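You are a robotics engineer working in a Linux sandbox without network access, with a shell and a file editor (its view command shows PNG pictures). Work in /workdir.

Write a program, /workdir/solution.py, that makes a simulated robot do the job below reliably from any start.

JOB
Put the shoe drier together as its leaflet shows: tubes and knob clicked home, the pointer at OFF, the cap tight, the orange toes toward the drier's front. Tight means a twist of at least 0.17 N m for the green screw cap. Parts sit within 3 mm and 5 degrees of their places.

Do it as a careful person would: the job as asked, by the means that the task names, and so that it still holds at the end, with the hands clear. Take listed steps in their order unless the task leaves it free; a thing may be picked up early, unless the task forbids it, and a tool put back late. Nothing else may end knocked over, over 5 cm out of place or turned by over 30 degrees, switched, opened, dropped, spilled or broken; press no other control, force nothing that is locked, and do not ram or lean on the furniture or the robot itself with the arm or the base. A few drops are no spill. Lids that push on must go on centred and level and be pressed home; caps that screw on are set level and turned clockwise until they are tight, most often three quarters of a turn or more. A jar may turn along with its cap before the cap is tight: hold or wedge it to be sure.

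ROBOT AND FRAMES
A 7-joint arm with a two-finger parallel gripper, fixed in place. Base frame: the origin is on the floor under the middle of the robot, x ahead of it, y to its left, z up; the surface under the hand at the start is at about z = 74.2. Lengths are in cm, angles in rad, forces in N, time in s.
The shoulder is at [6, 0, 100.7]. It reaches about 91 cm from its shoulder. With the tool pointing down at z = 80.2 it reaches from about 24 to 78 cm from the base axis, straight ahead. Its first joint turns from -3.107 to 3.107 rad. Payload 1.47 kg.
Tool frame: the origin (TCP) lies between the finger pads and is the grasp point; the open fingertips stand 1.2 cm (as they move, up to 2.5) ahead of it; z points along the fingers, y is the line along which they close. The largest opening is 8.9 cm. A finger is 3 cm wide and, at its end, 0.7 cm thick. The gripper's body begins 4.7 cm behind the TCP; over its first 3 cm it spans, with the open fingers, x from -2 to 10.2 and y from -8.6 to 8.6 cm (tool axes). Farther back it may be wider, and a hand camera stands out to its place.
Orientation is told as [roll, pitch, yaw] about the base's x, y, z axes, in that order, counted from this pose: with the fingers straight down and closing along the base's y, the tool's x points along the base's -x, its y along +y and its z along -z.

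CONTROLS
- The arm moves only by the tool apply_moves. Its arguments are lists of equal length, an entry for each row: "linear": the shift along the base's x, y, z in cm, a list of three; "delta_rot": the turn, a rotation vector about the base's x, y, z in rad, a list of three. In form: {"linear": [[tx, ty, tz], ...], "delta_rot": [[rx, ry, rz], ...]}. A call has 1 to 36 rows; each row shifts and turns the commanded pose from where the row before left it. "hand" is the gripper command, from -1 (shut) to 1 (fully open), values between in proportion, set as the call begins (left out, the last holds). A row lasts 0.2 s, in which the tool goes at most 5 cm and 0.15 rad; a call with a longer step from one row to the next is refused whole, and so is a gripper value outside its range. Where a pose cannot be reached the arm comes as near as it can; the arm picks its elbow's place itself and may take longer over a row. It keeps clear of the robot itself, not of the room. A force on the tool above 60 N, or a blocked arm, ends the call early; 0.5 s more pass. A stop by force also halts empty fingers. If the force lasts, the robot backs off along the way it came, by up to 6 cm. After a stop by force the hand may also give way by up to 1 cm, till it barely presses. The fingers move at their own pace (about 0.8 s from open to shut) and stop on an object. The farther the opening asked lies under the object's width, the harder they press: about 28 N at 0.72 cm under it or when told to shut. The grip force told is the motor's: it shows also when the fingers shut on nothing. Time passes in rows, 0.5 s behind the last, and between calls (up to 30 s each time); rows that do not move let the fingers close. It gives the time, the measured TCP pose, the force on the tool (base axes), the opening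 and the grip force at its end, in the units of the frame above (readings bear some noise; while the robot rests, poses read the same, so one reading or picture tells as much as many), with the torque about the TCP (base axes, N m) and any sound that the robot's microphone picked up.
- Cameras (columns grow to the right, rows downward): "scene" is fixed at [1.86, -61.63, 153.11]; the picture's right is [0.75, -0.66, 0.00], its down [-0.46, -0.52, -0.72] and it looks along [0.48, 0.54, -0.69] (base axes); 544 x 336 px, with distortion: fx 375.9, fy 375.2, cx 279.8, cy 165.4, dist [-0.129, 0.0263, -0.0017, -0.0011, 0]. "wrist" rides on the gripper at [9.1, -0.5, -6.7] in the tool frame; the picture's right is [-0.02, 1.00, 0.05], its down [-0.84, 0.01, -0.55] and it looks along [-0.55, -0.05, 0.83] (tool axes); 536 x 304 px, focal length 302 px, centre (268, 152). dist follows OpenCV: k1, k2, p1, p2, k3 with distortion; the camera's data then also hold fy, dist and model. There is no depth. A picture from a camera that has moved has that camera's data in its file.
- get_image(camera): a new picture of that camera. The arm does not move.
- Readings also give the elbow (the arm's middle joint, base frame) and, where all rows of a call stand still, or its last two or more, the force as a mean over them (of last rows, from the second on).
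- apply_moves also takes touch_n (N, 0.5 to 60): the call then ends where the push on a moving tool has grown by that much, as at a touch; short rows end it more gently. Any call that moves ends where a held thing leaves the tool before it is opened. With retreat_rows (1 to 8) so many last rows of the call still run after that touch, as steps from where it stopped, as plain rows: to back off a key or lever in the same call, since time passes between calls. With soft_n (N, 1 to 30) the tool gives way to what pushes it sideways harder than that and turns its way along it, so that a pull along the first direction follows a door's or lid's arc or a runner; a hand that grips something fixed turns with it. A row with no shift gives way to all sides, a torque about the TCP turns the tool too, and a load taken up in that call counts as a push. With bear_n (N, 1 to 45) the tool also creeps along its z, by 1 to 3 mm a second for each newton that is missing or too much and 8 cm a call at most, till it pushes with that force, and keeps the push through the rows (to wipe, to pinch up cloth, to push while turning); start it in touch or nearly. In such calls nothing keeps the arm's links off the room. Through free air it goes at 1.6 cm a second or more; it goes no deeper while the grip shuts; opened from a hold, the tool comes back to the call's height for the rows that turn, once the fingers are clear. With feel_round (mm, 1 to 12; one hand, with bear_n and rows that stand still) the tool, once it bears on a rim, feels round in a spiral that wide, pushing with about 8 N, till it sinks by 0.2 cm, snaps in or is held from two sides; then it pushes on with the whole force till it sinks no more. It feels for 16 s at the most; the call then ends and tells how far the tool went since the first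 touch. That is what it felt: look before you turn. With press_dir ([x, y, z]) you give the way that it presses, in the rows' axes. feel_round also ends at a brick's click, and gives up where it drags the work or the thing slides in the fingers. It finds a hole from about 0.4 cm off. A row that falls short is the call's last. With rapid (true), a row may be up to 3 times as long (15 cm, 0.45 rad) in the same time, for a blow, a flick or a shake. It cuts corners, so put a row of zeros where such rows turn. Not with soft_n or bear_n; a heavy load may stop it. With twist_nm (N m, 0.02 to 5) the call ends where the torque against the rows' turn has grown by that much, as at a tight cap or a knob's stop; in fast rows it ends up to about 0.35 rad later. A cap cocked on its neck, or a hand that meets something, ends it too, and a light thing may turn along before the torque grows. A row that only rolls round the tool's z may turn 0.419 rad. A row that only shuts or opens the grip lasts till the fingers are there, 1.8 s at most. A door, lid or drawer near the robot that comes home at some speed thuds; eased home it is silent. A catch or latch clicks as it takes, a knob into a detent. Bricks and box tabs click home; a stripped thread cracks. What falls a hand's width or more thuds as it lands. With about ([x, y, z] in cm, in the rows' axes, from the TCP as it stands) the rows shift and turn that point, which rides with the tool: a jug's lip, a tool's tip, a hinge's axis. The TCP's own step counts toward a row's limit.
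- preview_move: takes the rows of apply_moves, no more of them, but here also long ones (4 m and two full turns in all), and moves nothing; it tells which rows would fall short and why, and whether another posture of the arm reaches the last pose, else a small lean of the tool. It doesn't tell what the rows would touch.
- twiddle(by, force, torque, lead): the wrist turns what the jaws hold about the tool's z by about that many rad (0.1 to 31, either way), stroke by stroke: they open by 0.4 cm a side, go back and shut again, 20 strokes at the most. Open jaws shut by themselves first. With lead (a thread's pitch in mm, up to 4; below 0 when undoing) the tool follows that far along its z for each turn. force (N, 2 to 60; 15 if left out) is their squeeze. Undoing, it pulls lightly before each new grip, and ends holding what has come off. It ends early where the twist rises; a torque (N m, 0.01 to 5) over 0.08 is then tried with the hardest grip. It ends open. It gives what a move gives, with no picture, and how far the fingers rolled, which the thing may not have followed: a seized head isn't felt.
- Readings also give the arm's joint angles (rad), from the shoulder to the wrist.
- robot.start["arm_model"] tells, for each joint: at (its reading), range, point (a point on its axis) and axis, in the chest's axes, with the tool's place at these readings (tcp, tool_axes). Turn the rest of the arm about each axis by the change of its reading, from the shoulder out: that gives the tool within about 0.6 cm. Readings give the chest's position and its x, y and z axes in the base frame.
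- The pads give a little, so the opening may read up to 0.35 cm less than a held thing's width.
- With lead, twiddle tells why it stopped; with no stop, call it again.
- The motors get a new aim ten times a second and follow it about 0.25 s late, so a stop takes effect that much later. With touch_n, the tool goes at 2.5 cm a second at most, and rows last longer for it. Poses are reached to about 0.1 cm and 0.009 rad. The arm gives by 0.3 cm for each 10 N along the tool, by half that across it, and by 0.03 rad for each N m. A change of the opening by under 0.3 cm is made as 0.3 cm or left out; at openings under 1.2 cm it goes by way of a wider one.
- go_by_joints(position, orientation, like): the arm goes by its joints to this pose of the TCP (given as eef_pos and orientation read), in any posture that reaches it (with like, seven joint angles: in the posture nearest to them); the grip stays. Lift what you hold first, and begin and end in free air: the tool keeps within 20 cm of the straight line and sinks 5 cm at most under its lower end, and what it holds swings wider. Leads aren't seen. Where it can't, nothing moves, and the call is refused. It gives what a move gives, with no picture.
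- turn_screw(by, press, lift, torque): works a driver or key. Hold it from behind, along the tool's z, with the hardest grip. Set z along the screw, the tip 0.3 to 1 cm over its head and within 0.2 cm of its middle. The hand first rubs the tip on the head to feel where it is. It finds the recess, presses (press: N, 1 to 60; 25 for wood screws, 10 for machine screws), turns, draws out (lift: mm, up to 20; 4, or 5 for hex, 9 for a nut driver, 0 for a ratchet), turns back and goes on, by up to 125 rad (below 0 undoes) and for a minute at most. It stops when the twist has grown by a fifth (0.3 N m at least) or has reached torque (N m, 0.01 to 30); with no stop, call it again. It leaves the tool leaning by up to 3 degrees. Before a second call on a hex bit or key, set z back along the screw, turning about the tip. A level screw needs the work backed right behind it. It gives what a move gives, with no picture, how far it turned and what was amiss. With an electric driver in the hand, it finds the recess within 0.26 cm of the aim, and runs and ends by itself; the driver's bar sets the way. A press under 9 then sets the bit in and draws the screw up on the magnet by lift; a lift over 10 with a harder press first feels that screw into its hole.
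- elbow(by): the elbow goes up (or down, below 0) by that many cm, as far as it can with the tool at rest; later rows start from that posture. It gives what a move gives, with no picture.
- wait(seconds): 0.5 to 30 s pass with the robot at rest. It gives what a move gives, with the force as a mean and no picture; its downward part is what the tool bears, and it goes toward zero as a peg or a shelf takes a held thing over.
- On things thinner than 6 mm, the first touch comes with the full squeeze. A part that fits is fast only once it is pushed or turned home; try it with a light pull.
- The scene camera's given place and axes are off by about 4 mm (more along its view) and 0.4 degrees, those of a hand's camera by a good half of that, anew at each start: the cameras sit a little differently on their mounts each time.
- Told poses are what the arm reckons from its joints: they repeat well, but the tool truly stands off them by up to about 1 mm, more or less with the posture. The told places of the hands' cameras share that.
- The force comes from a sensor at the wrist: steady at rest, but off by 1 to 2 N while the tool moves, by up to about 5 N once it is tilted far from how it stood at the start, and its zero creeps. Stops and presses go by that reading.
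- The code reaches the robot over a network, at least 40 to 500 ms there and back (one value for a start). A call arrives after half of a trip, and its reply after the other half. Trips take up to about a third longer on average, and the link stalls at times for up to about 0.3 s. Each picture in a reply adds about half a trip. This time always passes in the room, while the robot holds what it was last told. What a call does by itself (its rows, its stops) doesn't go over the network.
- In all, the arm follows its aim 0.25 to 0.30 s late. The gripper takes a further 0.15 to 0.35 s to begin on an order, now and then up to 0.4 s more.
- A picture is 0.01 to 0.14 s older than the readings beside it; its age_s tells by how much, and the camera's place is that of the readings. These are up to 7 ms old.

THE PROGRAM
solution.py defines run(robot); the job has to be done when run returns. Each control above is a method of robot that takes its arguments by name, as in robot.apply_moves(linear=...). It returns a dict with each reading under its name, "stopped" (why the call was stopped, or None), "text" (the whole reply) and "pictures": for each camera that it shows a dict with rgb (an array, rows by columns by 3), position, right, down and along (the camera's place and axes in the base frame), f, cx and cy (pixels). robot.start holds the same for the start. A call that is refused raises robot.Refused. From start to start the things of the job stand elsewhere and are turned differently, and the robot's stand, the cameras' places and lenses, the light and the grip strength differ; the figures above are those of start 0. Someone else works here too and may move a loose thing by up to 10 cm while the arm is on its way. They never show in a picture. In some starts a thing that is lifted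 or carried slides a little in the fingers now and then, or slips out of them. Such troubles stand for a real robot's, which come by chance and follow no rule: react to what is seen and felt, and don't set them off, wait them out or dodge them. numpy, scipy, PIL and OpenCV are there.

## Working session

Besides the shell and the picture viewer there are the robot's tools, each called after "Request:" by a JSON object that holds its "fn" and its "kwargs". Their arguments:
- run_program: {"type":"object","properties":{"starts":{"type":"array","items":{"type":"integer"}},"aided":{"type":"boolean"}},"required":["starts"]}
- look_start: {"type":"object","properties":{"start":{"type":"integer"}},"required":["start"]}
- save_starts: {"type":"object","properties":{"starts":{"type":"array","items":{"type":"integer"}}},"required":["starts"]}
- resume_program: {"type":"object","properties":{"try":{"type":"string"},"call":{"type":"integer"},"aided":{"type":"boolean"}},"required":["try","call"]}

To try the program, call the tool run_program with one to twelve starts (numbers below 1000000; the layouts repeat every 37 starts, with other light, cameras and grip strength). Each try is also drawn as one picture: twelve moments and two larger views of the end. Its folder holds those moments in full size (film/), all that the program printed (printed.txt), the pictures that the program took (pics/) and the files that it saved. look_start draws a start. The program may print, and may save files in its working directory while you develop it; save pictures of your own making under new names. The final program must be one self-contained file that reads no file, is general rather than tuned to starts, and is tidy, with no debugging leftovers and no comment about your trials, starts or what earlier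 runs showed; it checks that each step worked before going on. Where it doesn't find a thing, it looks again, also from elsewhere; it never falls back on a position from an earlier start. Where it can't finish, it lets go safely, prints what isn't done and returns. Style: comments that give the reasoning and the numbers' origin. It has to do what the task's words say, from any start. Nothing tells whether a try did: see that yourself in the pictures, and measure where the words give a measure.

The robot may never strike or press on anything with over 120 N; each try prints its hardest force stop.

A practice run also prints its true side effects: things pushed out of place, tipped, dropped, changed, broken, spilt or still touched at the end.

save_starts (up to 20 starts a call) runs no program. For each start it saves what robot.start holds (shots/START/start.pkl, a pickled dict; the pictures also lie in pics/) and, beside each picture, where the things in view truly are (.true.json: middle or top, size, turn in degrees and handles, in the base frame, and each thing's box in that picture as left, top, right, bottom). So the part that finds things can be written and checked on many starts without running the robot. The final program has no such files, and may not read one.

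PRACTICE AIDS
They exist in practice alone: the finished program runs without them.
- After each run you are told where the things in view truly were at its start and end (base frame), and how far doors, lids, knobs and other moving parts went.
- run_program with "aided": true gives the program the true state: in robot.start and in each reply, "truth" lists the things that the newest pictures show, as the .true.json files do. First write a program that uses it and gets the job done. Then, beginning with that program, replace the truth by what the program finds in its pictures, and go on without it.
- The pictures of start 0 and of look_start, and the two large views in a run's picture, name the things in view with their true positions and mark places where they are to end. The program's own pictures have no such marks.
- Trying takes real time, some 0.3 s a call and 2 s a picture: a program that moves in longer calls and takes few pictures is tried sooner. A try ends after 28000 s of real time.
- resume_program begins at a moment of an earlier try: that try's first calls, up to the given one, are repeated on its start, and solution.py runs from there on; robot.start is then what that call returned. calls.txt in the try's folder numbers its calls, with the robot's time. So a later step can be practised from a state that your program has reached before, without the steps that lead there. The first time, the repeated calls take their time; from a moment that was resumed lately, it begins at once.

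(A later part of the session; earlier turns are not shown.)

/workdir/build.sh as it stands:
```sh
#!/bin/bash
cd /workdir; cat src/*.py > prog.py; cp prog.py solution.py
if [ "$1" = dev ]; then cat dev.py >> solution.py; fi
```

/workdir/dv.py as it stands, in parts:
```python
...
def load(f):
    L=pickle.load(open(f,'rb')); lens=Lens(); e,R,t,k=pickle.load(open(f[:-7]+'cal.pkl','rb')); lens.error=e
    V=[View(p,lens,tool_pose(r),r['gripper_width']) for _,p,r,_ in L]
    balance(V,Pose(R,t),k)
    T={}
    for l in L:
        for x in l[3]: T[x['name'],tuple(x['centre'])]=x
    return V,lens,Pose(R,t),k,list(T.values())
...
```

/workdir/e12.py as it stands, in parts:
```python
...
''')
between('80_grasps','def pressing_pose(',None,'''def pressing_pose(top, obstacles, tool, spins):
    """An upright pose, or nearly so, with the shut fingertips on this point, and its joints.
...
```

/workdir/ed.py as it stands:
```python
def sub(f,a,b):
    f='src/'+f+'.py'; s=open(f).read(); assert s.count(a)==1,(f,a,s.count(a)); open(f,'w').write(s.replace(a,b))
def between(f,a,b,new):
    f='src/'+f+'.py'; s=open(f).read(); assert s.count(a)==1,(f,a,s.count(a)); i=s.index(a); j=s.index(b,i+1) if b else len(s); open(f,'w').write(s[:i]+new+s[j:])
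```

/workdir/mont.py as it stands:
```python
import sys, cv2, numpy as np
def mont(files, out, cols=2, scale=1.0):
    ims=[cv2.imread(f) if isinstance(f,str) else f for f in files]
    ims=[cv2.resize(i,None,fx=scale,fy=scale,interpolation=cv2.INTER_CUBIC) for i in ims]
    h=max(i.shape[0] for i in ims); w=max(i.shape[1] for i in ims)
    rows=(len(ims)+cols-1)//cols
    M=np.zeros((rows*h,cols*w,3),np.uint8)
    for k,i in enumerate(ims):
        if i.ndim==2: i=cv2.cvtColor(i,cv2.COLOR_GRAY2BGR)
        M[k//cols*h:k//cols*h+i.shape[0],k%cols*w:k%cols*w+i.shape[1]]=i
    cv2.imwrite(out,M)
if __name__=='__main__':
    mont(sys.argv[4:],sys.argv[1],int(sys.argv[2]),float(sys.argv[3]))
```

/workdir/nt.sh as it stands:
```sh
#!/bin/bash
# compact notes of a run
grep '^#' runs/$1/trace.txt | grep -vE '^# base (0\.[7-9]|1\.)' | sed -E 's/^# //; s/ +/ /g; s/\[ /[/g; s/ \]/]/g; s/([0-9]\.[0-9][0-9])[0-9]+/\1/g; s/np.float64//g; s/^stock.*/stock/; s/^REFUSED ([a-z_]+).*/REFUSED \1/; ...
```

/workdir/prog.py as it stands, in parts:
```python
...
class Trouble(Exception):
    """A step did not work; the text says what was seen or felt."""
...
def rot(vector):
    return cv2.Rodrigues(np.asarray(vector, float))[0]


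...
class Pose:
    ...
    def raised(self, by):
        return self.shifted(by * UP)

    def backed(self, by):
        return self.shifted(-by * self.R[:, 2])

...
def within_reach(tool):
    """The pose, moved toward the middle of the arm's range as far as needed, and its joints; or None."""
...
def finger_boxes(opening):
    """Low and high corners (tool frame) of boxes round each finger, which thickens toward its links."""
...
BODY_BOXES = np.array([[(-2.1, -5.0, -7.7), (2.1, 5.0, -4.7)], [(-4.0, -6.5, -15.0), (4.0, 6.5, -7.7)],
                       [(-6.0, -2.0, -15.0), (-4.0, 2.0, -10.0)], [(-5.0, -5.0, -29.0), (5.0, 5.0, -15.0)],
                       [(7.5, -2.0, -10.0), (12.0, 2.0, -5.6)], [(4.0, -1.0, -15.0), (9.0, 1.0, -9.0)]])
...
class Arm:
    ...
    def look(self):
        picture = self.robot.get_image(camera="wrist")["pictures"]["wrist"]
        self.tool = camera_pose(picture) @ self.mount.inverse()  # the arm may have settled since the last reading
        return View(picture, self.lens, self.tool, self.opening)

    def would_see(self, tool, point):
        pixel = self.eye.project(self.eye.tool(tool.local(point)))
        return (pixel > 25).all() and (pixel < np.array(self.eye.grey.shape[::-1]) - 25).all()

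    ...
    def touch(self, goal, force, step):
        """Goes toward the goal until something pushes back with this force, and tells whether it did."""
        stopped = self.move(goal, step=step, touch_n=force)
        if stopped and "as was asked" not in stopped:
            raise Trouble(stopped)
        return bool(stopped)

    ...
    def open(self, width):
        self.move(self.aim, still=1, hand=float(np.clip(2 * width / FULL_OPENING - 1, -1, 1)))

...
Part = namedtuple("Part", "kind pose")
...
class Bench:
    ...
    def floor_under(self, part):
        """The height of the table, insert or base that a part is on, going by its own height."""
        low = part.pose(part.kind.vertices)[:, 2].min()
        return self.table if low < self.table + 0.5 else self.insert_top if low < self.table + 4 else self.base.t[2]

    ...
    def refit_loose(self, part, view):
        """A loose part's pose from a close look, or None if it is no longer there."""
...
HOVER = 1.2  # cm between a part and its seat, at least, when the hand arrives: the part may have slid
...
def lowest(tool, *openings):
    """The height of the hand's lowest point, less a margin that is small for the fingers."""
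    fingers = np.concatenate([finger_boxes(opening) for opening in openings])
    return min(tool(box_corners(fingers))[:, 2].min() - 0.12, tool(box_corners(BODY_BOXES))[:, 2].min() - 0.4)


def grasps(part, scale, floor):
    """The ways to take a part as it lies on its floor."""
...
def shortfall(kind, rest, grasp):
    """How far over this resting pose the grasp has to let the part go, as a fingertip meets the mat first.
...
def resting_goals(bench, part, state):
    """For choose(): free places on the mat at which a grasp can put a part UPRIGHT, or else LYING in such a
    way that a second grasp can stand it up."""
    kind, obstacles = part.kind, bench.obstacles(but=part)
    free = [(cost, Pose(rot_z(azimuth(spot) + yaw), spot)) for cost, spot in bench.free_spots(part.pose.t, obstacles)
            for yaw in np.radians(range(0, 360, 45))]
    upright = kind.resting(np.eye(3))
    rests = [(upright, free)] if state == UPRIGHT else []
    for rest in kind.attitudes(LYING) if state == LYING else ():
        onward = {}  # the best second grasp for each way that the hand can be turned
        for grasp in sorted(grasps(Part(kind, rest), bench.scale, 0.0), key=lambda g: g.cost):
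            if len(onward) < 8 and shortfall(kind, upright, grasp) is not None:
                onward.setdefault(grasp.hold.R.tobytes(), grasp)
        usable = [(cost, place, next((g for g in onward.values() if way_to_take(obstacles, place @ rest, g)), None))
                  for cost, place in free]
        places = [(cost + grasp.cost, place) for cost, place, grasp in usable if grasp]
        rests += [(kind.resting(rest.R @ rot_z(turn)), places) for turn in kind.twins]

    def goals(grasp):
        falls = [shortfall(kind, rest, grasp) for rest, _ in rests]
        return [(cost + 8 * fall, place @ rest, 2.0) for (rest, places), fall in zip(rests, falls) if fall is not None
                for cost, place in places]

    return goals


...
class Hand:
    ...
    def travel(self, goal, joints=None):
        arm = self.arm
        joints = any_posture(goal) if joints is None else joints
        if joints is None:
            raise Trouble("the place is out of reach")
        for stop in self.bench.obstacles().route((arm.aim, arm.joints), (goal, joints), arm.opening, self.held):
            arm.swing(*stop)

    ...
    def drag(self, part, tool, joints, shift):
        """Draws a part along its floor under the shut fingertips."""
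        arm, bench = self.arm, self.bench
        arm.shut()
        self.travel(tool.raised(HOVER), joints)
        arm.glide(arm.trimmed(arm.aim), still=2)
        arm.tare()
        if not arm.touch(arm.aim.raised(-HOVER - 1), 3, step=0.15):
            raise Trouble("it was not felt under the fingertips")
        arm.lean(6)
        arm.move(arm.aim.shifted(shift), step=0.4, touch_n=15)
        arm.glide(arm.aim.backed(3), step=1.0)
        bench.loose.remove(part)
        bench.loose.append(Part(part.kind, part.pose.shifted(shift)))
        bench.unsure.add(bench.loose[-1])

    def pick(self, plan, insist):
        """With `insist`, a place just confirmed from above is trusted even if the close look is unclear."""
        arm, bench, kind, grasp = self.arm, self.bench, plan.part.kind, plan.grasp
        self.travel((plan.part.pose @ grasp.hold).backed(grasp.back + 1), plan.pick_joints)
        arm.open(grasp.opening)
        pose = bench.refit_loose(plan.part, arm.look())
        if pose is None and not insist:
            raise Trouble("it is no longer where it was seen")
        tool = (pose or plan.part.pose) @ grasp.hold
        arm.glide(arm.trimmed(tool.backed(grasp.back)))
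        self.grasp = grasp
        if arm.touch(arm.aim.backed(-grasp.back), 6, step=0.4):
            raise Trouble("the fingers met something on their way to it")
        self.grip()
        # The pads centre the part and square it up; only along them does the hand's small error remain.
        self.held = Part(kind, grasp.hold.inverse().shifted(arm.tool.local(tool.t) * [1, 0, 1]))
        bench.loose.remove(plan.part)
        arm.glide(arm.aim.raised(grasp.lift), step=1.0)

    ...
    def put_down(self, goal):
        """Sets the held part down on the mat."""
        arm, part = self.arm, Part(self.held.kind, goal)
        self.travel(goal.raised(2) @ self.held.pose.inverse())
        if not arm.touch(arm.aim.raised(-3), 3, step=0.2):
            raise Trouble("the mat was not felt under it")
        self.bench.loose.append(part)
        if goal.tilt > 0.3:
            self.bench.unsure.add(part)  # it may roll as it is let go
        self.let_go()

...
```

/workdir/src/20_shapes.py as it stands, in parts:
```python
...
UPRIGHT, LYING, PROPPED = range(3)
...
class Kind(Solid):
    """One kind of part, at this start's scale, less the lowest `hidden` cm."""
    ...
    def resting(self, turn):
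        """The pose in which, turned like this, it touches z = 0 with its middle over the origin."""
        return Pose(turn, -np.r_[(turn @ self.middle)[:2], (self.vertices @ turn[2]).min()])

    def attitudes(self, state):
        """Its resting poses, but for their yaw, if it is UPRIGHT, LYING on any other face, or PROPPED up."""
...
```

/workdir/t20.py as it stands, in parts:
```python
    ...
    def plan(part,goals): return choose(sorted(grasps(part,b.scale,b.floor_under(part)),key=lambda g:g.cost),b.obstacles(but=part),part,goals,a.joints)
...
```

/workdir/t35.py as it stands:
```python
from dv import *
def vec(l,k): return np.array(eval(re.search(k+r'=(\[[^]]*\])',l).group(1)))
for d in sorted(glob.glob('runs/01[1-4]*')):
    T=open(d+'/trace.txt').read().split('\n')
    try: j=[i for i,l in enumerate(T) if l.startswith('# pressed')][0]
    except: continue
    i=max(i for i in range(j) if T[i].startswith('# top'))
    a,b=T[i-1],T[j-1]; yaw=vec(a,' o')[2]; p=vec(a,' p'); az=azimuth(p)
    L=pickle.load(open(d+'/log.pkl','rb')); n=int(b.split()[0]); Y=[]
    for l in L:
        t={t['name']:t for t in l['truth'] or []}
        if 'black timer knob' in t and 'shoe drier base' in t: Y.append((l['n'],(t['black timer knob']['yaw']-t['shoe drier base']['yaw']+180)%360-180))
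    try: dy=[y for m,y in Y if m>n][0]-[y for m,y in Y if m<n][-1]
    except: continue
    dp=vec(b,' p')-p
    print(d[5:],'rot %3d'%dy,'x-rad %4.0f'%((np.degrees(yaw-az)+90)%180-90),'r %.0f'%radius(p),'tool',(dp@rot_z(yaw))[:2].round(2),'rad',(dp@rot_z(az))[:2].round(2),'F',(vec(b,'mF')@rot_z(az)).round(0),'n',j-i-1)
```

Request:
{"fn": "run_program", "kwargs": {"starts": [24,17,18,19,20,21,22], "aided": true}}

```text
start 24: the program ran to its end; ended at 817 s after 458 calls; force stops 0; side effects: none; picture: runs/015_start24/film.png
truly, at the start (base frame, cm): shoe drier base middle [39.9, 43.0, 78.1], turned -24.0 degrees; orange shoe nozzle middle [18.0, 34.9, 78.8], turned -166.0 degrees; blue glove nozzle middle [17.5, 58.0, 79.4], turned 156.0 degrees; orange shoe nozzle middle [69.1, 40.4, 78.8], turned -118.0 degrees; blue glove nozzle middle [77.6, 47.6, 78.6], turned -66.0 degrees; air filter middle [46.6, 15.9, 78.4], turned -39.0 degrees; cedar scent block middle [10.1, 39.1, 76.3], turned 167.0 degrees; long air tube middle [11.5, 70.6, 82.5], turned 156.0 degrees; short air tube middle [21.1, 66.4, 79.9], turned 156.0 degrees; long air tube middle [66.3, 23.8, 82.5], turned -39.0 degrees; short air tube middle [58.2, 30.3, 79.9], turned -39.0 degrees; green screw cap middle [12.3, 47.1, 77.9], turned -146.0 degrees; black timer knob middle [52.4, 8.4, 77.4], turned -29.0 degrees; packing insert middle [56.2, 19.5, 75.4], turned -39.0 degrees; packing insert middle [12.5, 59.7, 75.4], turned -24.0 degrees
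truly, at the end (base frame, cm): shoe drier base middle [39.9, 43.0, 78.1], turned -24.0 degrees; orange shoe nozzle middle [35.7, 48.0, 95.6], turned -25.0 degrees; blue glove nozzle middle [29.8, 44.1, 90.1], turned 156.0 degrees; orange shoe nozzle middle [46.4, 43.2, 95.6], turned -25.0 degrees; blue glove nozzle middle [47.4, 36.2, 90.1], turned -24.0 degrees; air filter middle [41.6, 46.8, 79.7], turned -24.0 degrees; long air tube middle [46.9, 44.4, 85.5], turned -25.0 degrees; short air tube middle [47.3, 36.2, 82.9], turned 156.0 degrees; long air tube middle [36.2, 49.2, 85.5], turned 156.0 degrees; short air tube middle [29.8, 44.1, 82.9], turned -24.0 degrees; green screw cap middle [35.7, 41.2, 82.1], turned -10.0 degrees; black timer knob middle [41.2, 38.7, 81.6], turned -25.0 degrees
truly, parts that move: card box lid flap turns from 90 (shut) to 0 (open) degrees: 0 at the start, 0 to 0 on the way, 0 at the end; card box left lid wing turns from 90 (shut) to 0 (open) degrees: 0 at the start, 0 to 0 on the way, 0 at the end; card box left back ear turns from 90 (shut) to 0 (open) degrees: 0 at the start, 0 to 0 on the way, 0 at the end; card box right lid wing turns from 90 (shut) to 0 (open) degrees: 0 at the start, 0 to 0 on the way, 0 at the end; card box lid turns from 90 (shut) to 0 (open) degrees: 0 at the start, 0 to 0 on the way, 0 at the end
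The shoe drier is put together.

start 17: the program ran to its end; ended at 1177 s after 614 calls; force stops 0; side effects: none; picture: runs/015_start17/film.png
truly, at the start (base frame, cm): shoe drier base middle [41.0, 42.3, 78.1], turned -56.0 degrees; orange shoe nozzle middle [0.7, 65.7, 78.8], turned -137.0 degrees; blue glove nozzle middle [30.7, 72.0, 78.6], turned 104.0 degrees; orange shoe nozzle middle [33.4, 25.0, 78.8], turned 67.0 degrees; blue glove nozzle middle [62.1, 36.6, 78.6], turned -49.0 degrees; air filter middle [45.5, 12.3, 78.4], turned 130.0 degrees; cedar scent block middle [2.9, 43.8, 76.3], turned -66.0 degrees; long air tube middle [18.6, 68.4, 82.6], turned 139.0 degrees; short air tube middle [26.7, 61.5, 80.0], turned 139.0 degrees; long air tube middle [59.9, 24.2, 82.6], turned 130.0 degrees; short air tube middle [66.7, 16.1, 80.0], turned 127.0 degrees; green screw cap middle [12.1, 46.5, 77.9], turned -47.0 degrees; black timer knob middle [50.1, 3.5, 77.4], turned 100.0 degrees; packing insert middle [55.8, 14.0, 75.4], turned -50.0 degrees; shoe drier leaflet middle [58.4, 62.9, 87.6], turned -37.0 degrees
truly, at the end (base frame, cm): shoe drier base middle [41.0, 42.3, 78.1], turned -56.0 degrees; orange shoe nozzle middle [40.1, 48.9, 95.8], turned -56.0 degrees; blue glove nozzle middle [43.7, 32.4, 90.3], turned 123.0 degrees; orange shoe nozzle middle [46.7, 39.0, 95.8], turned -57.0 degrees; blue glove nozzle middle [32.9, 48.7, 90.3], turned 124.0 degrees; air filter middle [44.5, 44.7, 79.7], turned 124.0 degrees; long air tube middle [41.2, 49.6, 85.6], turned 124.0 degrees; short air tube middle [43.7, 32.5, 82.9], turned 123.0 degrees; long air tube middle [47.8, 39.7, 85.6], turned 123.0 degrees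; short air tube middle [32.9, 48.7, 82.9], turned -57.0 degrees; green screw cap middle [36.5, 43.0, 82.2], turned -170.0 degrees; black timer knob middle [39.8, 37.9, 81.7], turned -56.0 degrees
truly, parts that move: card box left lid wing turns from 90 (shut) to 0 (open) degrees: 0 at the start, 0 to 0 on the way, 0 at the end; card box left back ear turns from 90 (shut) to 0 (open) degrees: 0 at the start, 0 to 0 on the way, 0 at the end; card box lid flap turns from 90 (shut) to 0 (open) degrees: 0 at the start, 0 to 0 on the way, 0 at the end
long tube: it is no longer where it was seen
The shoe drier is put together.

start 18: the program ran to its end; ended at 1362 s after 698 calls; force stops 0; side effects: none; picture: runs/015_start18/film.png
truly, at the start (base frame, cm): shoe drier base middle [48.0, 14.6, 76.8], turned -111.0 degrees; orange shoe nozzle middle [27.7, 13.3, 77.4], turned 10.0 degrees; blue glove nozzle middle [60.7, 32.2, 77.2], turned 121.0 degrees; orange shoe nozzle middle [64.9, -17.1, 77.4], turned 155.0 degrees; blue glove nozzle middle [24.6, -8.8, 77.2], turned 169.0 degrees; air filter middle [35.9, -4.2, 77.1], turned 85.0 degrees; cedar scent block middle [36.0, 21.6, 75.1], turned -175.0 degrees; long air tube middle [44.1, 50.5, 80.9], turned 100.0 degrees; short air tube middle [52.1, -15.2, 78.5], turned -93.0 degrees; long air tube middle [45.8, 41.0, 80.9], turned 99.0 degrees; short air tube middle [52.9, -5.6, 78.5], turned -95.0 degrees; green screw cap middle [29.0, 39.2, 76.6], turned -23.0 degrees; black timer knob middle [35.8, -11.8, 76.1], turned -151.0 degrees; packing insert middle [43.7, -9.6, 74.3], turned -95.0 degrees; shoe drier leaflet middle [76.9, 16.0, 86.6], turned -86.0 degrees
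truly, at the end (base frame, cm): shoe drier base middle [47.9, 14.6, 76.8], turned -110.0 degrees; orange shoe nozzle middle [48.5, 8.6, 92.9], turned -110.0 degrees; blue glove nozzle middle [48.2, 23.9, 87.8], turned -111.0 degrees; orange shoe nozzle middle [52.2, 18.7, 92.9], turned -111.0 degrees; blue glove nozzle middle [42.1, 7.2, 87.8], turned 70.0 degrees; air filter middle [51.5, 13.2, 78.2], turned 70.0 degrees; long air tube middle [53.3, 18.3, 83.6], turned 70.0 degrees; short air tube middle [48.2, 23.9, 81.2], turned 70.0 degrees; long air tube middle [49.6, 8.2, 83.6], turned -110.0 degrees; short air tube middle [42.1, 7.2, 81.2], turned -110.0 degrees; green screw cap middle [45.9, 18.2, 80.5], turned -146.0 degrees; black timer knob middle [44.0, 13.0, 80.0], turned -110.0 degrees
truly, parts that move: card box lid turns from 90 (shut) to 0 (open) degrees: 0 at the start, 0 to 0 on the way, 0 at the end; card box lid flap turns from 90 (shut) to 0 (open) degrees: 0 at the start, 0 to 0 on the way, 0 at the end; card box right lid wing turns from 90 (shut) to 0 (open) degrees: 0 at the start, 0 to 0 on the way, 0 at the end; card box left lid wing turns from 90 (shut) to 0 (open) degrees: 0 at the start, 0 to 0 on the way, 0 at the end
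knob: it is no longer where it was seen
The shoe drier is put together.

start 19: the program ran to its end; ended at 1990 s after 1186 calls; force stops 0; side effects: none; picture: runs/015_start19/film.png
truly, at the start (base frame, cm): shoe drier base middle [33.2, 45.4, 76.5], turned -139.0 degrees; orange shoe nozzle middle [20.7, 75.1, 77.1], turned 48.0 degrees; blue glove nozzle middle [18.7, 50.4, 76.9], turned 97.0 degrees; orange shoe nozzle middle [22.4, 32.9, 77.1], turned -19.0 degrees; blue glove nozzle middle [52.4, 47.0, 76.9], turned -108.0 degrees; air filter middle [45.3, 19.7, 76.7], turned 139.0 degrees; cedar scent block middle [1.9, 44.2, 74.8], turned -46.0 degrees; long air tube middle [14.1, 69.1, 80.4], turned -26.0 degrees; short air tube middle [5.8, 73.1, 78.1], turned -26.0 degrees; long air tube middle [55.8, 32.3, 80.4], turned 140.0 degrees; short air tube middle [62.9, 26.3, 78.1], turned 140.0 degrees; green screw cap middle [5.3, 53.5, 76.3], turned -48.0 degrees; black timer knob middle [52.3, 11.8, 75.8], turned 18.0 degrees; packing insert middle [53.9, 22.8, 74.1], turned -40.0 degrees; air freshener can middle [66.5, 45.8, 83.9], turned 52.0 degrees
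truly, at the end (base frame, cm): shoe drier base middle [33.0, 45.4, 76.5], turned -139.0 degrees; orange shoe nozzle middle [17.5, 49.7, 74.9], turned 122.0 degrees; blue glove nozzle middle [37.6, 53.1, 87.0], turned 41.0 degrees; orange shoe nozzle middle [38.6, 46.8, 91.9], turned -139.0 degrees; blue glove nozzle middle [24.8, 41.9, 87.0], turned 41.0 degrees; air filter middle [35.4, 42.6, 77.9], turned -139.0 degrees; long air tube middle [39.4, 46.0, 83.0], turned 41.0 degrees; short air tube middle [24.8, 41.8, 80.7], turned -139.0 degrees; long air tube middle [31.6, 39.2, 83.0], turned -138.0 degrees; short air tube middle [37.6, 53.1, 80.7], turned -139.0 degrees; green screw cap middle [33.1, 49.4, 80.0], turned 84.0 degrees; black timer knob middle [29.1, 45.8, 79.6], turned -139.0 degrees; packing insert middle [6.3, 63.4, 74.1], turned -26.0 degrees
truly, parts that move: card box left lid wing turns from 90 (shut) to 0 (open) degrees: 0 at the start, 0 to 0 on the way, 0 at the end; card box left back ear turns from 90 (shut) to 0 (open) degrees: 0 at the start, 0 to 0 on the way, 0 at the end; card box lid flap turns from 90 (shut) to 0 (open) degrees: 0 at the start, 0 to 0 on the way, 0 at the end; card box lid turns from 90 (shut) to 0 (open) degrees: 0 at the start, 0 to 0 on the way, 0 at the end
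orange nozzle: it was not felt under the fingertips
orange nozzle: there is no grasp that reaches its seat
orange nozzle: it was not felt under the fingertips
orange nozzle: it was not felt under the fingertips
orange nozzle: it was not felt under the fingertips
orange nozzle: it was not felt under the fingertips
orange nozzle: it was not felt under the fingertips
orange nozzle: it was not felt under the fingertips
Not done: orange nozzle

start 20: the program ran to its end; ended at 1913 s after 1197 calls; force stops 0; side effects: none; picture: runs/015_start20/film.png
truly, at the start (base frame, cm): shoe drier base middle [41.9, 34.9, 76.7], turned -44.0 degrees; orange shoe nozzle middle [18.0, 74.0, 77.3], turned -105.0 degrees; blue glove nozzle middle [50.6, 44.7, 77.1], turned 140.0 degrees; orange shoe nozzle middle [25.5, 36.2, 77.3], turned 175.0 degrees; blue glove nozzle middle [42.6, -1.6, 77.1], turned 27.0 degrees; air filter middle [9.8, 51.0, 77.0], turned 123.0 degrees; cedar scent block middle [35.7, 59.7, 75.0], turned 125.0 degrees; long air tube middle [62.8, 14.1, 80.7], turned 124.0 degrees; short air tube middle [23.9, 60.1, 78.3], turned -58.0 degrees; long air tube middle [57.5, 21.9, 80.7], turned -55.0 degrees; short air tube middle [29.0, 52.1, 78.3], turned 123.0 degrees; green screw cap middle [46.8, 6.7, 76.5], turned -141.0 degrees; black timer knob middle [13.9, 44.7, 76.1], turned -124.0 degrees; packing insert middle [53.0, 13.1, 74.3], turned -56.0 degrees
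truly, at the end (base frame, cm): shoe drier base middle [41.8, 34.9, 76.7], turned -44.0 degrees; orange shoe nozzle middle [31.2, 23.1, 75.2], turned 45.0 degrees; blue glove nozzle middle [46.1, 26.8, 87.5], turned 136.0 degrees; orange shoe nozzle middle [39.9, 40.5, 92.5], turned -44.0 degrees; blue glove nozzle middle [33.6, 39.0, 87.5], turned 136.0 degrees; air filter middle [44.5, 37.6, 78.1], turned 135.0 degrees; long air tube middle [48.3, 33.9, 83.4], turned 136.0 degrees; short air tube middle [33.6, 38.9, 81.0], turned -44.0 degrees; long air tube middle [40.7, 41.3, 83.4], turned -44.0 degrees; short air tube middle [46.1, 26.7, 81.0], turned -44.0 degrees; green screw cap middle [37.8, 34.6, 80.4], turned -145.0 degrees; black timer knob middle [41.7, 30.8, 79.9], turned -45.0 degrees; packing insert middle [53.0, 13.1, 74.3], turned -56.0 degrees
truly, parts that move: card box left lid wing turns from 90 (shut) to 0 (open) degrees: 0 at the start, 0 to 0 on the way, 0 at the end; card box left back ear turns from 90 (shut) to 0 (open) degrees: 0 at the start, 0 to 0 on the way, 0 at the end; card box lid turns from 90 (shut) to 0 (open) degrees: 0 at the start, 0 to 0 on the way, 0 at the end; card box lid flap turns from 90 (shut) to 0 (open) degrees: 0 at the start, 0 to 0 on the way, 0 at the end; card box left side turns from 90 (shut) to 0 (open) degrees: -0 at the start, -0 to -0 on the way, -0 at the end
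orange nozzle: it is no longer where it was seen
orange nozzle: it was not felt under the fingertips
orange nozzle: it was not felt under the fingertips
orange nozzle: there is no grasp that reaches its seat
orange nozzle: it was not felt under the fingertips
orange nozzle: it was not felt under the fingertips
orange nozzle: it was not felt under the fingertips
orange nozzle: it was not felt under the fingertips
Not done: orange nozzle

start 21: the program ran to its end; ended at 1493 s after 769 calls; force stops 0; side effects: none; picture: runs/015_start21/film.png
truly, at the start (base frame, cm): shoe drier base middle [53.9, 2.8, 76.7], turned -12.0 degrees; orange shoe nozzle middle [58.1, 47.9, 77.4], turned 53.0 degrees; blue glove nozzle middle [34.2, 1.0, 77.2], turned 101.0 degrees; orange shoe nozzle middle [44.4, 33.1, 78.2], turned -66.0 degrees; blue glove nozzle middle [49.6, 24.4, 78.0], turned -68.0 degrees; air filter middle [37.2, 29.9, 77.0], turned 114.0 degrees; cedar scent block middle [70.7, 30.6, 75.0], turned 84.0 degrees; long air tube middle [59.2, -18.3, 81.0], turned 101.0 degrees; short air tube middle [53.6, 37.2, 78.5], turned -67.0 degrees; long air tube middle [61.1, -28.2, 81.0], turned 101.0 degrees; short air tube middle [57.6, 28.0, 78.5], turned 114.0 degrees; green screw cap middle [41.4, -31.0, 76.6], turned -77.0 degrees; black timer knob middle [42.6, 21.4, 76.1], turned -5.0 degrees; packing insert middle [47.1, 28.8, 74.1], turned -66.0 degrees
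truly, at the end (base frame, cm): shoe drier base middle [53.9, 2.8, 76.7], turned -12.0 degrees; orange shoe nozzle middle [60.0, 4.4, 93.6], turned -12.0 degrees; blue glove nozzle middle [62.3, -2.0, 88.3], turned -12.0 degrees; orange shoe nozzle middle [48.9, 6.7, 93.6], turned -12.0 degrees; blue glove nozzle middle [44.2, 1.7, 88.3], turned -12.0 degrees; air filter middle [54.7, 6.8, 78.3], turned 168.0 degrees; long air tube middle [49.2, 7.9, 83.8], turned 168.0 degrees; short air tube middle [62.3, -2.0, 81.3], turned 168.0 degrees; long air tube middle [60.2, 5.6, 83.8], turned -12.0 degrees; short air tube middle [44.2, 1.8, 81.3], turned 169.0 degrees; green screw cap middle [50.4, 0.3, 80.6], turned -141.0 degrees; black timer knob middle [56.1, -0.9, 80.1], turned -12.0 degrees
truly, parts that move: card box lid flap turns from 90 (shut) to 0 (open) degrees: 0 at the start, 0 to 0 on the way, 0 at the end; card box left lid wing turns from 90 (shut) to 0 (open) degrees: 0 at the start, 0 to 0 on the way, 0 at the end; card box left back ear turns from 90 (shut) to 0 (open) degrees: 0 at the start, 0 to 0 on the way, 0 at the end
knob: there is no grasp that reaches its seat
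The shoe drier is put together.

start 22: the program ran to its end; ended at 1425 s after 872 calls; force stops 0; side effects: none; picture: runs/015_start22/film.png
truly, at the start (base frame, cm): shoe drier base middle [54.3, 13.0, 78.6], turned -88.0 degrees; orange shoe nozzle middle [71.9, 40.4, 79.3], turned -38.0 degrees; blue glove nozzle middle [34.8, 21.2, 79.0], turned 149.0 degrees; orange shoe nozzle middle [33.3, 12.5, 79.3], turned -132.0 degrees; blue glove nozzle middle [64.4, -4.3, 79.0], turned 64.0 degrees; air filter middle [36.4, -7.2, 78.9], turned -96.0 degrees; cedar scent block middle [38.8, 57.1, 76.7], turned -31.0 degrees; long air tube middle [56.5, 46.6, 83.0], turned 100.0 degrees; short air tube middle [54.5, -10.0, 80.4], turned -99.0 degrees; long air tube middle [58.4, 36.4, 83.0], turned -80.0 degrees; short air tube middle [53.0, -20.2, 80.4], turned 82.0 degrees; green screw cap middle [38.8, 35.6, 78.4], turned -85.0 degrees; black timer knob middle [32.4, -17.4, 77.9], turned 64.0 degrees; packing insert middle [48.1, 39.8, 75.9], turned -80.0 degrees
truly, at the end (base frame, cm): shoe drier base middle [54.3, 13.0, 78.6], turned -88.0 degrees; orange shoe nozzle middle [57.3, 7.3, 95.9], turned -88.0 degrees; blue glove nozzle middle [50.9, 22.5, 90.5], turned 91.0 degrees; orange shoe nozzle middle [57.0, 18.9, 95.9], turned -88.0 degrees; blue glove nozzle middle [51.4, 3.4, 90.5], turned -89.0 degrees; air filter middle [58.4, 13.2, 80.1], turned -89.0 degrees; long air tube middle [58.3, 19.0, 85.9], turned 92.0 degrees; short air tube middle [50.9, 22.5, 83.3], turned -89.0 degrees; long air tube middle [58.6, 7.3, 85.9], turned 92.0 degrees; short air tube middle [51.4, 3.4, 83.3], turned 92.0 degrees; green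 screw cap middle [50.9, 16.0, 82.6], turned 143.0 degrees; black timer knob middle [51.0, 9.9, 82.1], turned -89.0 degrees
truly, parts that move: card box lid flap turns from 90 (shut) to 0 (open) degrees: 0 at the start, 0 to 0 on the way, 0 at the end; card box left lid wing turns from 90 (shut) to 0 (open) degrees: 0 at the start, 0 to 0 on the way, 0 at the end; card box lid turns from 90 (shut) to 0 (open) degrees: 0 at the start, 0 to 0 on the way, 0 at the end
short tube: the part slipped out of the fingers
blue nozzle: the part slipped out of the fingers
orange nozzle: the part slipped out of the fingers
The shoe drier is put together.
```

```bash
cd /workdir; python3 t35.py | grep -c 015; sed -i "s/01\[1-4\]/'+sys.argv[1]+'/" t35.py; python3 t35.py 015; for s in 19 20; do ./nt.sh 015_start$s | tr '|' '\n' | grep -E 'SETUP|PLAN orange|inspect|DRAG|TROUBLE' | cut -c1-150 | head -24; echo; done; ./nt.sh 015_start21 | tr '|' '\n' | grep -E 'SETUP|PLAN knob|inspect|DRAG|TROUBLE' | cut -c1-130 | head -24
```

```text
0
015_start17 rot   0 x-rad    0 r 51 tool [ 0.03 -0.01] rad [-0.03  0.01] F [ 0. -0. 16.] n 5
015_start18 rot  40 x-rad   -0 r 40 tool [ 0.07 -0.01] rad [-0.07  0.01] F [-1.  0. 12.] n 3
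015_start19 rot   0 x-rad   -0 r 51 tool [0.04 0.02] rad [-0.04 -0.02] F [-0.  1.  9.] n 3
015_start20 rot   0 x-rad    0 r 47 tool [ 0.03 -0.03] rad [-0.03  0.03] F [-3. -0. 34.] n 9
015_start21 rot   0 x-rad    0 r 50 tool [0.08 0.02] rad [-0.08 -0.02] F [-1. -0. 13.] n 4
015_start22 rot   0 x-rad   -0 r 46 tool [ 0.13 -0.01] rad [-0.13  0.01] F [-2.  0. 37.] n 10
015_start24 rot  -2 x-rad    0 r 52 tool [ 0.09 -0.08] rad [-0.09  0.08] F [-2.  0. 31.] n 9
SETUP cedar [1. -. -.] [37.50 32.14 74.32]
SETUP cap [1. -. -.] [13.26 42.31 75.11]
SETUP long tube [-. -1. -.] [40.56 42.53 74.33]
SETUP orange nozzle [. .99 .07] [26.32 25.86 74.64]
PLAN orange nozzle False 9.03 4.64 -45.00
SETUPDONE
inspect [(.87)] 4 (array([37.41, 28.81, 74.23]), array([.02 , 1. , .00])) [37.46 28.77 74.33] [-.00 1. -.02]
inspect [(.83)] 4 (array([26.02, 57.43, 74.18]), array([-.43, .89, .03])) [26.24 57.53 74.32] [-.44 .89 .]
inspect [(.86)] 4 (array([13.21, 42.51, 75.09]), array([-.99, .13 , .03])) [13.21 42.49 75.14] [-.99 .13 .03]
inspect [(.73)] 4 (array([40.37, 42.66, 74.34]), array([.69, -.71, -.])) [49.58 33.38 74.37] [-.7 .71 .03]
PLAN orange nozzle True 1.31 .52 -7.50
inspect [(.83)] 4 (array([27.79, 25.97, 76.45]), array([.78, -.02, -.62])) [27.89 25.97 76.37] [.78 -.02 -.61]
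DRAG [-2.81 1.02 .] [. . -1.]
TROUBLE it was not felt under the fingertips
inspect [(.84)] 4 (array([27.86, 25.97, 76.44]), array([.78, -.02, -.62])) [28.07 26.07 76.52] [.75 -.05 -.65]
PLAN orange nozzle False 14.14 1.66 -125.00
inspect [(.80)] 4 (array([20.65, 51.59, 76.52]), array([-.67 , -.40, -.62])) [20.91 51.77 76.15] [-.70 -.43 -.55]
PLAN orange nozzle False 13.56 1.83 115.00
inspect [(.79)] 4 (array([20.80, 51.76, 76.50]), array([-.66, -.41, -.61])) [20.91 51.77 76.15] [-.70 -.43 -.55]
PLAN orange nozzle False 14.42 1.83 -115.00
inspect [(.81)] 4 (array([20.67, 51.58, 76.52]), array([-.67, -.40, -.62])) [20.91 51.77 76.15] [-.70 -.43 -.55]
PLAN orange nozzle False 15.01 3.33 115.00
inspect [(.81)] 4 (array([20.91, 51.79, 76.48]), array([-.67, -.40, -.61])) [20.91 51.77 76.15] [-.70 -.43 -.55]
PLAN orange nozzle False 15.85 4.92 95.00

SETUP cedar [1. -. -.] [31.59 24.68 74.54]
SETUP cap [1. -. -.] [36.76 22.59 75.35]
SETUP short tube [-. 1. -.] [-7.05 56.83 74.56]
SETUP blue nozzle [-.99 -. -.04] [37.69 56.27 75.07]
SETUPDONE
inspect [(.87)] 4 (array([30.86, 24.71, 74.39]), array([.00, -1. , .00])) [30.79 21.32 74.54] [.01 .99 -.09]
inspect [(.84)] 4 (array([37.07, 22.91, 75.29]), array([.55, -.83, .01])) [37.08 22.93 75.44] [.56 -.82 .01]
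inspect [(.74)] 3 (array([-7.01, 56.99, 74.26]), array([.98, .14, .01])) [-6.96 57.21 74.09] [.98 .12 .11]
inspect [(.87)] 4 (array([37.72, 56.25, 75.04]), array([.84, -.53 , .04])) [37.72 56.32 75.10] [.84 -.53 .07]
PLAN orange nozzle True 2.75 .52 -7.50
PLAN orange nozzle False 8.87 6.11 37.50
TROUBLE it is no longer where it was seen
inspect [(.82)] 4 (array([20.52 , 67.85, 76.74]), array([-.59, .51, -.62])) [20.53 67.87 76.80] [-.59 .50 -.62]
DRAG [-6. . .] [. . -1.]
TROUBLE it was not felt under the fingertips
inspect [(.82)] 4 (array([20.48, 67.83, 76.76]), array([-.58, .51, -.62])) [20.46 67.83 76.89] [-.58 .51 -.62]
DRAG [-6. . .] [. . -1.]
TROUBLE it was not felt under the fingertips
inspect [(.83)] 4 (array([20.45, 67.85, 76.75]), array([-.59 , .51, -.61])) [20.51 67.87 76.80] [-.59 .50 -.62]
PLAN orange nozzle False 12.80 1.63 130.00
inspect [(.87)] 4 (array([32.41, 22.09, 76.52]), array([-.55, .55, -.62])) [32.53 22.04 76.41] [-.59 .58 -.55]
PLAN orange nozzle False 11.84 1.63 130.00
inspect [(.88)] 4 (array([33.73, 20.63, 76.55]), array([-.53, .57, -.62])) [33.87 20.39 76.41] [-.55 .61 -.55]
PLAN orange nozzle False 11.85 1.62 130.00

SETUP filter [-. -1. -.] [41.7 47.48 75.43]
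SETUP knob [.99 -. .06] [31.20 55.32 74.67]
PLAN knob False 11.70 7.68 60.00
inspect [(.85)] 4 (array([30.80, 55.41, 74.58]), array([.33, -.94, .00])) [31.20 55.32 74.67] [.34 -.93 -.06]
SETUP knob [. -. 1.] [39.00 55.99 74.89]
PLAN knob False 9.74 3.54 -115.00
SETUP long tube [-. 1. -.] [46.37 -4.91 74.42]
SETUP blue nozzle [-. -.98 .16] None
SETUPDONE
inspect [(.75)] 4 (array([41.59, 47.41 , 75.26]), array([-.98, -.16, .00])) [41.57 47.46 75.25] [-.98 -.16 .01]
inspect [(.85)] 4 (array([38.91, 55.97, 74.88]), array([.00, .00, -1.])) [38.86 56.09 74.94] [. -. -1.]
PLAN knob False 9.34 5.40 145.00
inspect [(.85)] 4 (array([34.49, 51.70, 74.89]), array([. , -.00, -1.])) [35.26 51.07 74.67] [-.87 .48 -.06]
PLAN knob False 9.51 5.38 145.00
inspect [(.85)] 4 (array([34.75, 52.21, 74.89]), array([.00, .01, -1.])) [33.65 51.26 74.68] [.95 .27 -.06]
PLAN knob False 9.34 5.38 145.00
inspect [(.85)] 4 (array([34.85, 51.28, 74.88]), array([.00, .00, -1.])) [35.26 51.08 74.67] [-.87 .48 -.06]
PLAN knob False 9.82 5.30 150.00
inspect [(.83)] 4 (array([33.52, 50.73 , 74.58]), array([.96, .27, -.01])) [33.66 51.25 74.67] [.95 .27 -.06]
PLAN knob False 5.31 3.54 65.00
TROUBLE there is no grasp that reaches its seat
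PLAN knob True 1.34 .00 .00
inspect [(.74)] 4 (array([46.31, -4.81, 74.12]), array([-.85, -.51, .00])) [46.38 -4.89 74.43] [-.85 -.51 -.01]
```

```bash
cd /workdir && cat > t40.py <<'EOF'
from dv import *
L=pickle.load(open('runs/015_start20/log.pkl','rb')); last=None
for i,l in enumerate(L):
    for t in l['truth'] or []:
        if 'orange' in t['name'] and t['centre'][1]>60:
            if t['centre']!=last: print(prev if last else '',i,l['n'],t['centre'],t['tilt'])
            last=t['centre']; prev=(i,l['n'])
print(BODY_BOXES.reshape(-1,6)); print(finger_boxes(4.4)[:4].reshape(-1,6))
k=Kind('orange nozzle',1.0); up=k.resting(np.eye(3))
print([(-a.R[2]).round(2) for a in k.attitudes(LYING)])
for ang in (123,128,131):
    rest=k.resting(rot([-np.radians(ang),0,0])); G=grasps(Part(k,rest),1.0,0.)
    ok=[g for g in G if shortfall(k,up,g) is not None]
    print(ang,-rest.R[2],len(G),sorted({(round(np.degrees(g.lean)),round(g.cost,1)) for g in ok}), sorted({round(np.degrees(g.lean)) for g in G if abs(g.lean)<1.4}))
EOF
python3 t40.py; grep -n -B3 -A8 'PLAN orange nozzle False 8.8' runs/015_start20/trace.txt | sed -E 's/ F=.*w=/ w=/' | cut -c1-140
```

```text
 0 1 [18.0, 74.0, 77.3] 0
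(119, 651) 120 656 [17.6, 70.4, 75.2] 129
(166, 768) 167 778 [17.5, 70.4, 75.2] 129
[[ -2.1  -5.   -7.7   2.1   5.   -4.7]
 [ -4.   -6.5 -15.    4.    6.5  -7.7]
 [ -6.   -2.  -15.   -4.    2.  -10. ]
 [ -5.   -5.  -29.    5.    5.  -15. ]
 [  7.5  -2.  -10.   12.    2.   -5.6]
 [  4.   -1.  -15.    9.    1.   -9. ]]
[[-1.5    2.2    0.844  1.5    3.05   2.344]
 [-1.6    2.2   -1.456  1.6    3.6    0.844]
 [-1.6    2.4   -2.656  1.6    4.8   -1.456]
 [-1.6    2.5   -7.7    1.6    6.35  -2.656]]
[array([0.  , 0.83, 0.56]), array([-0.  , -0.96, -0.29]), array([-1.  , -0.  , -0.07]), array([ 1.  , -0.  , -0.07]), array([-0.69, -0.69, -0.19]), array([ 0.69, -0.69, -0.19])]
123 [0.    0.839 0.545] 461 [(-55, 7.9), (-55, 8.3), (-55, 9.5), (-55, 11.9)] [-80, -75, -70, -65, -60, -55]
128 [0.    0.788 0.616] 360 [] [-80, -75, -70, -65, -60]
131 [0.    0.755 0.656] 284 [] [-80, -75, -70, -65]
836-  651 look[119]
837-# base 0.864 298 [0.035 0.014] -0.002
838-# in seat 0.849
839:# PLAN orange nozzle False 8.876 6.118 37.500
840-  652 go_by {} t=1039.3 p=[40.47, 41.29, 103.28] o=[0.002, -0.143, -2.348] w=5.19 j7=0.082 ez=126.6  
841-  653 go_by {} t=1041.3 p=[17.68, 68.28, 103.35] o=[0.0, 0.653, -1.833] w=5.19 j7=0.215 ez=126.82  
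842-  654 go_by {} t=1043.6 p=[17.68, 68.28, 82.93] o=[0.004, 0.653, -1.829] w=5.19 j7=1.145 ez=117.2  
843-  655 apply {'hand': 0.7853869248354461} t=1045.2 p=[17.68, 68.28, 82.93] o=[0.005, 0.651, -1.829] w=7.88 j7=1.145 ez=117.19  
844-  656 look[120]
845-# refit orange nozzle 0.007 [-0.088  0.074  0.   ]
846-# TROUBLE it is no longer where it was seen
847-  657 go_by {} t=1046.9 p=[17.74, 68.29, 94.96] o=[0.002, 0.658, -1.829] w=7.88 j7=0.688 ez=124.21  
```

```bash
cd /workdir && grep -n -B2 -A9 '^BODY_BOXES' src/30_armmodel.py
```

```text
108-
109-# Palm, gripper housing with its plug, wrist, hand camera and the camera's rod (tool frame).
110:BODY_BOXES = np.array([[(-2.1, -5.0, -7.7), (2.1, 5.0, -4.7)], [(-4.0, -6.5, -15.0), (4.0, 6.5, -7.7)],
111-                       [(-6.0, -2.0, -15.0), (-4.0, 2.0, -10.0)], [(-5.0, -5.0, -29.0), (5.0, 5.0, -15.0)],
112-                       [(7.5, -2.0, -10.0), (12.0, 2.0, -5.6)], [(4.0, -1.0, -15.0), (9.0, 1.0, -9.0)]])
113-
114-
115-CORNER_PICKS = np.array(list(itertools.product((0, 1), repeat=3)))
116-
117-
118-def box_corners(boxes):
119-    return boxes[:, CORNER_PICKS, np.arange(3)].reshape(-1, 3)
```

```bash
cd /workdir && cat > e14.py <<'EOF'
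from ed import *
sub('30_armmodel','''                       [(7.5, -2.0, -10.0), (12.0, 2.0, -5.6)], [(4.0, -1.0, -15.0), (9.0, 1.0, -9.0)]])''','''                       [(7.5, -2.0, -7.7), (10.3, 2.0, -5.6)], [(7.5, -2.0, -10.0), (12.0, 2.0, -7.7)],
                       [(4.0, -1.0, -15.0), (9.0, 1.0, -9.0)]])''')
sub('30_armmodel','wrist, hand camera and the',"wrist, the hand camera's front and back, and the")
sub('88_hand','''        self.travel((plan.part.pose @ grasp.hold).backed(grasp.back + 1), plan.pick_joints)
        arm.open(grasp.opening)
        pose = bench.refit_loose(plan.part, arm.look())
        if pose is None and not insist:
            raise Trouble("it is no longer where it was seen")
''','''        ready = (plan.part.pose @ grasp.hold).backed(grasp.back + 1)
        # It may have been moved a little: a slanted hand goes below its top only after seeing it in its place.
        dip = plan.part.pose(kind.vertices)[:, 2].max() + 1 - lowest(ready, grasp.opening)
        above = within_reach(ready.raised(dip)) if dip > 0 else None
        wary = above and arm.would_see(above[0], plan.part.pose(kind.middle))
        for stop in [above] * bool(wary) + [(ready, plan.pick_joints)]:
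            self.travel(*stop)
            arm.open(grasp.opening)
            pose = bench.refit_loose(plan.part, arm.look())
            if pose is None and not insist:
                raise Trouble("it is no longer where it was seen")
''')
sub('88_hand','''        if not arm.touch(arm.aim.raised(-HOVER - 1), 3, step=0.15):''','''        if not arm.touch(arm.aim.raised(bench.floor_under(part) + 0.4 - lowest(arm.aim, 0.0)), 3, step=0.15):''')
EOF
python3 e14.py; ./build.sh dev; python3 t40.py | tail -3 | cut -c1-300; (timeout 560 python3 t20.py 'range(72)' | tail -12 | cut -c1-200)
```

```text
123 [0.    0.839 0.545] 472 [(-60, 7.8), (-60, 8.2), (-60, 9.4), (-60, 11.8), (-55, 3.9), (-55, 5.5), (-55, 7.9), (-55, 8.3), (-55, 9.5), (-55, 11.9)] [-80, -75, -70, -65, -60, -55, 80]
128 [0.    0.788 0.616] 372 [(-60, 7.9), (-60, 9.5), (-60, 11.9)] [-80, -75, -70, -65, -60]
131 [0.    0.755 0.656] 292 [] [-80, -75, -70, -65]multiprocessing.pool.RemoteTraceback: 
"""
Traceback (most recent call last):
  File "/workdir/t20.py", line 11, in one
    part=[p for p in b.loose if p.kind.name==s.name][0]; b.loose.remove(part)
         ~~~~~~~~~~~~~~~~~~~~~~~~~~~~~~~~~~~~~~~~~~~^^^
IndexError: list index out of range
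"""

The above exception was the direct cause of the following exception:

Traceback (most recent call last):
  File "/workdir/t20.py", line 33, in <module>
    with Pool(2) as p: print(' | '.join(p.map(one,[(F[(i*7+i//12)%len(F)],i) for i in eval(sys.argv[1])],1)))
                                        ~~~~~^^^^^^^^^^^^^^^^^^^^^^^^^^^^^^^^^^^^^^^^^^^^^^^^^^^^^^^^^^^^^^
IndexError: list index out of range
```

```bash
cd /workdir && cat > e15.py <<'EOF'
from ed import *
sub('80_grasps','''    rests = [(upright, free)] if state == UPRIGHT else []
''','''    # From its back, the orange nozzle needs more of a turn than the hand has room for; a little short, it rights itself.
    tilts = (0.0, 0.1, 0.2) if kind.name == "orange nozzle" else (0.0,)
    rests = [(kind.resting(rot([-tilt, 0, 0])), [(cost + 60 * tilt, place) for cost, place in free])
             for tilt in tilts if state == UPRIGHT]
''')
sub('88_hand','''        if goal.tilt > 0.3:
            self.bench.unsure.add(part)  # it may roll as it is let go''','''        if goal.tilt > 0.05:
            self.bench.unsure.add(part)  # it may rock or roll as it is let go''')
EOF
python3 e15.py; ./build.sh dev; ls v/b_*; rm v/b_007_start24.pkl; cat t20.py
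```

```text
v/b_007_start13.pkl
v/b_007_start19.pkl
v/b_007_start2.pkl
v/b_007_start21.pkl
v/b_007_start24.pkl
v/b_007_start34.pkl
v/b_011_start0.pkl
v/b_011_start1.pkl
v/b_011_start10.pkl
v/b_011_start3.pkl
v/b_011_start4.pkl
v/b_011_start5.pkl
v/b_011_start6.pkl
v/b_011_start7.pkl
v/b_011_start8.pkl
v/b_011_start9.pkl
v/b_012_start11.pkl
v/b_012_start12.pkl
v/b_012_start14.pkl
v/b_012_start15.pkl
v/b_012_start16.pkl
v/b_012_start4.pkl
v/b_012_start6.pkl
v/b_012_start7.pkl
# Monte-Carlo: planning coverage for fallen parts between their pick place and their seat
from dv import *
from multiprocessing import Pool
def one(arg):
    f,seed=arg; rng=np.random.default_rng(seed)
    b,a,T=pickle.load(open(f,'rb')); b.unsure=set(); b.mistaken=[]; t0=time.process_time()
    b.kinds={n:Kind(n,b.scale) for n in SECTIONS}; b.loose=[Part(b.kinds[k.name],p) for k,p in b.loose]
    def plan(part,goals): return choose(sorted(grasps(part,b.scale,b.floor_under(part)),key=lambda g:g.cost),b.obstacles(but=part),part,goals,a.joints)
    n=seed%12
    for s in STEPS[:n+1]:
        part=[p for p in b.loose if p.kind.name==s.name][0]; b.loose.remove(part)
        if s is not STEPS[n]: b.fitted[s]=s.home
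    k=part.kind; A=[x for x in k.attitudes(LYING) if (k.round and k.name!='cedar' or abs(x.R[2,2])<.9) and (k.round or min(abs(x.R[2,:2]))<.3)]
    tree=cKDTree(b.obstacles().points); seat=b.base(b.seat(s,0).t)
    while True:
        p=part.pose.t+rng.uniform(.2,1)*(seat-part.pose.t)+rng.normal(0,5,3); p[2]=b.floor(p); at=A[rng.integers(len(A))]
        pose=Pose(rot_z(rng.uniform(0,7)),p)@at; sk=pose(k.skin); hi=sk[sk[:,2]>p[2]+.7]
        if tree.query(hi)[0].min()>.5 and all(b.floor(q)<=p[2] for q in sk[::5]): break
    part=Part(k,pose); b.loose.append(part); r=''
    for _ in range(5):
        q=plan(part,resting_goals(b,part,UPRIGHT))
        if q: r+='S%.0f'%q.cost; break
        q=plan(part,resting_goals(b,part,LYING))
        if q: r+='l'; new=q.goal
        else:
            q=drag_plan(b,part)
            if not q: r+='NONE'; break
            r+='d'; new=part.pose.shifted(q[2])
        b.loose.remove(part); part=Part(k,new); b.loose.append(part)
    return '%d:%s %s%s@%.0f %s %.0fs'%(seed,f.split('start')[1][:-4],k.name[:3],(-at.R[2]).round(1).tolist() if 'S' not in r else '',p[2]-b.table,r,time.process_time()-t0)
F=list({f.split('start')[1]:f for f in sorted(glob.glob('v/b_*.pkl'))}.values())
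if __name__=='__main__':
  with Pool(2) as p: print(' | '.join(p.map(one,[(F[(i*7+i//12)%len(F)],i) for i in eval(sys.argv[1])],1)))
```

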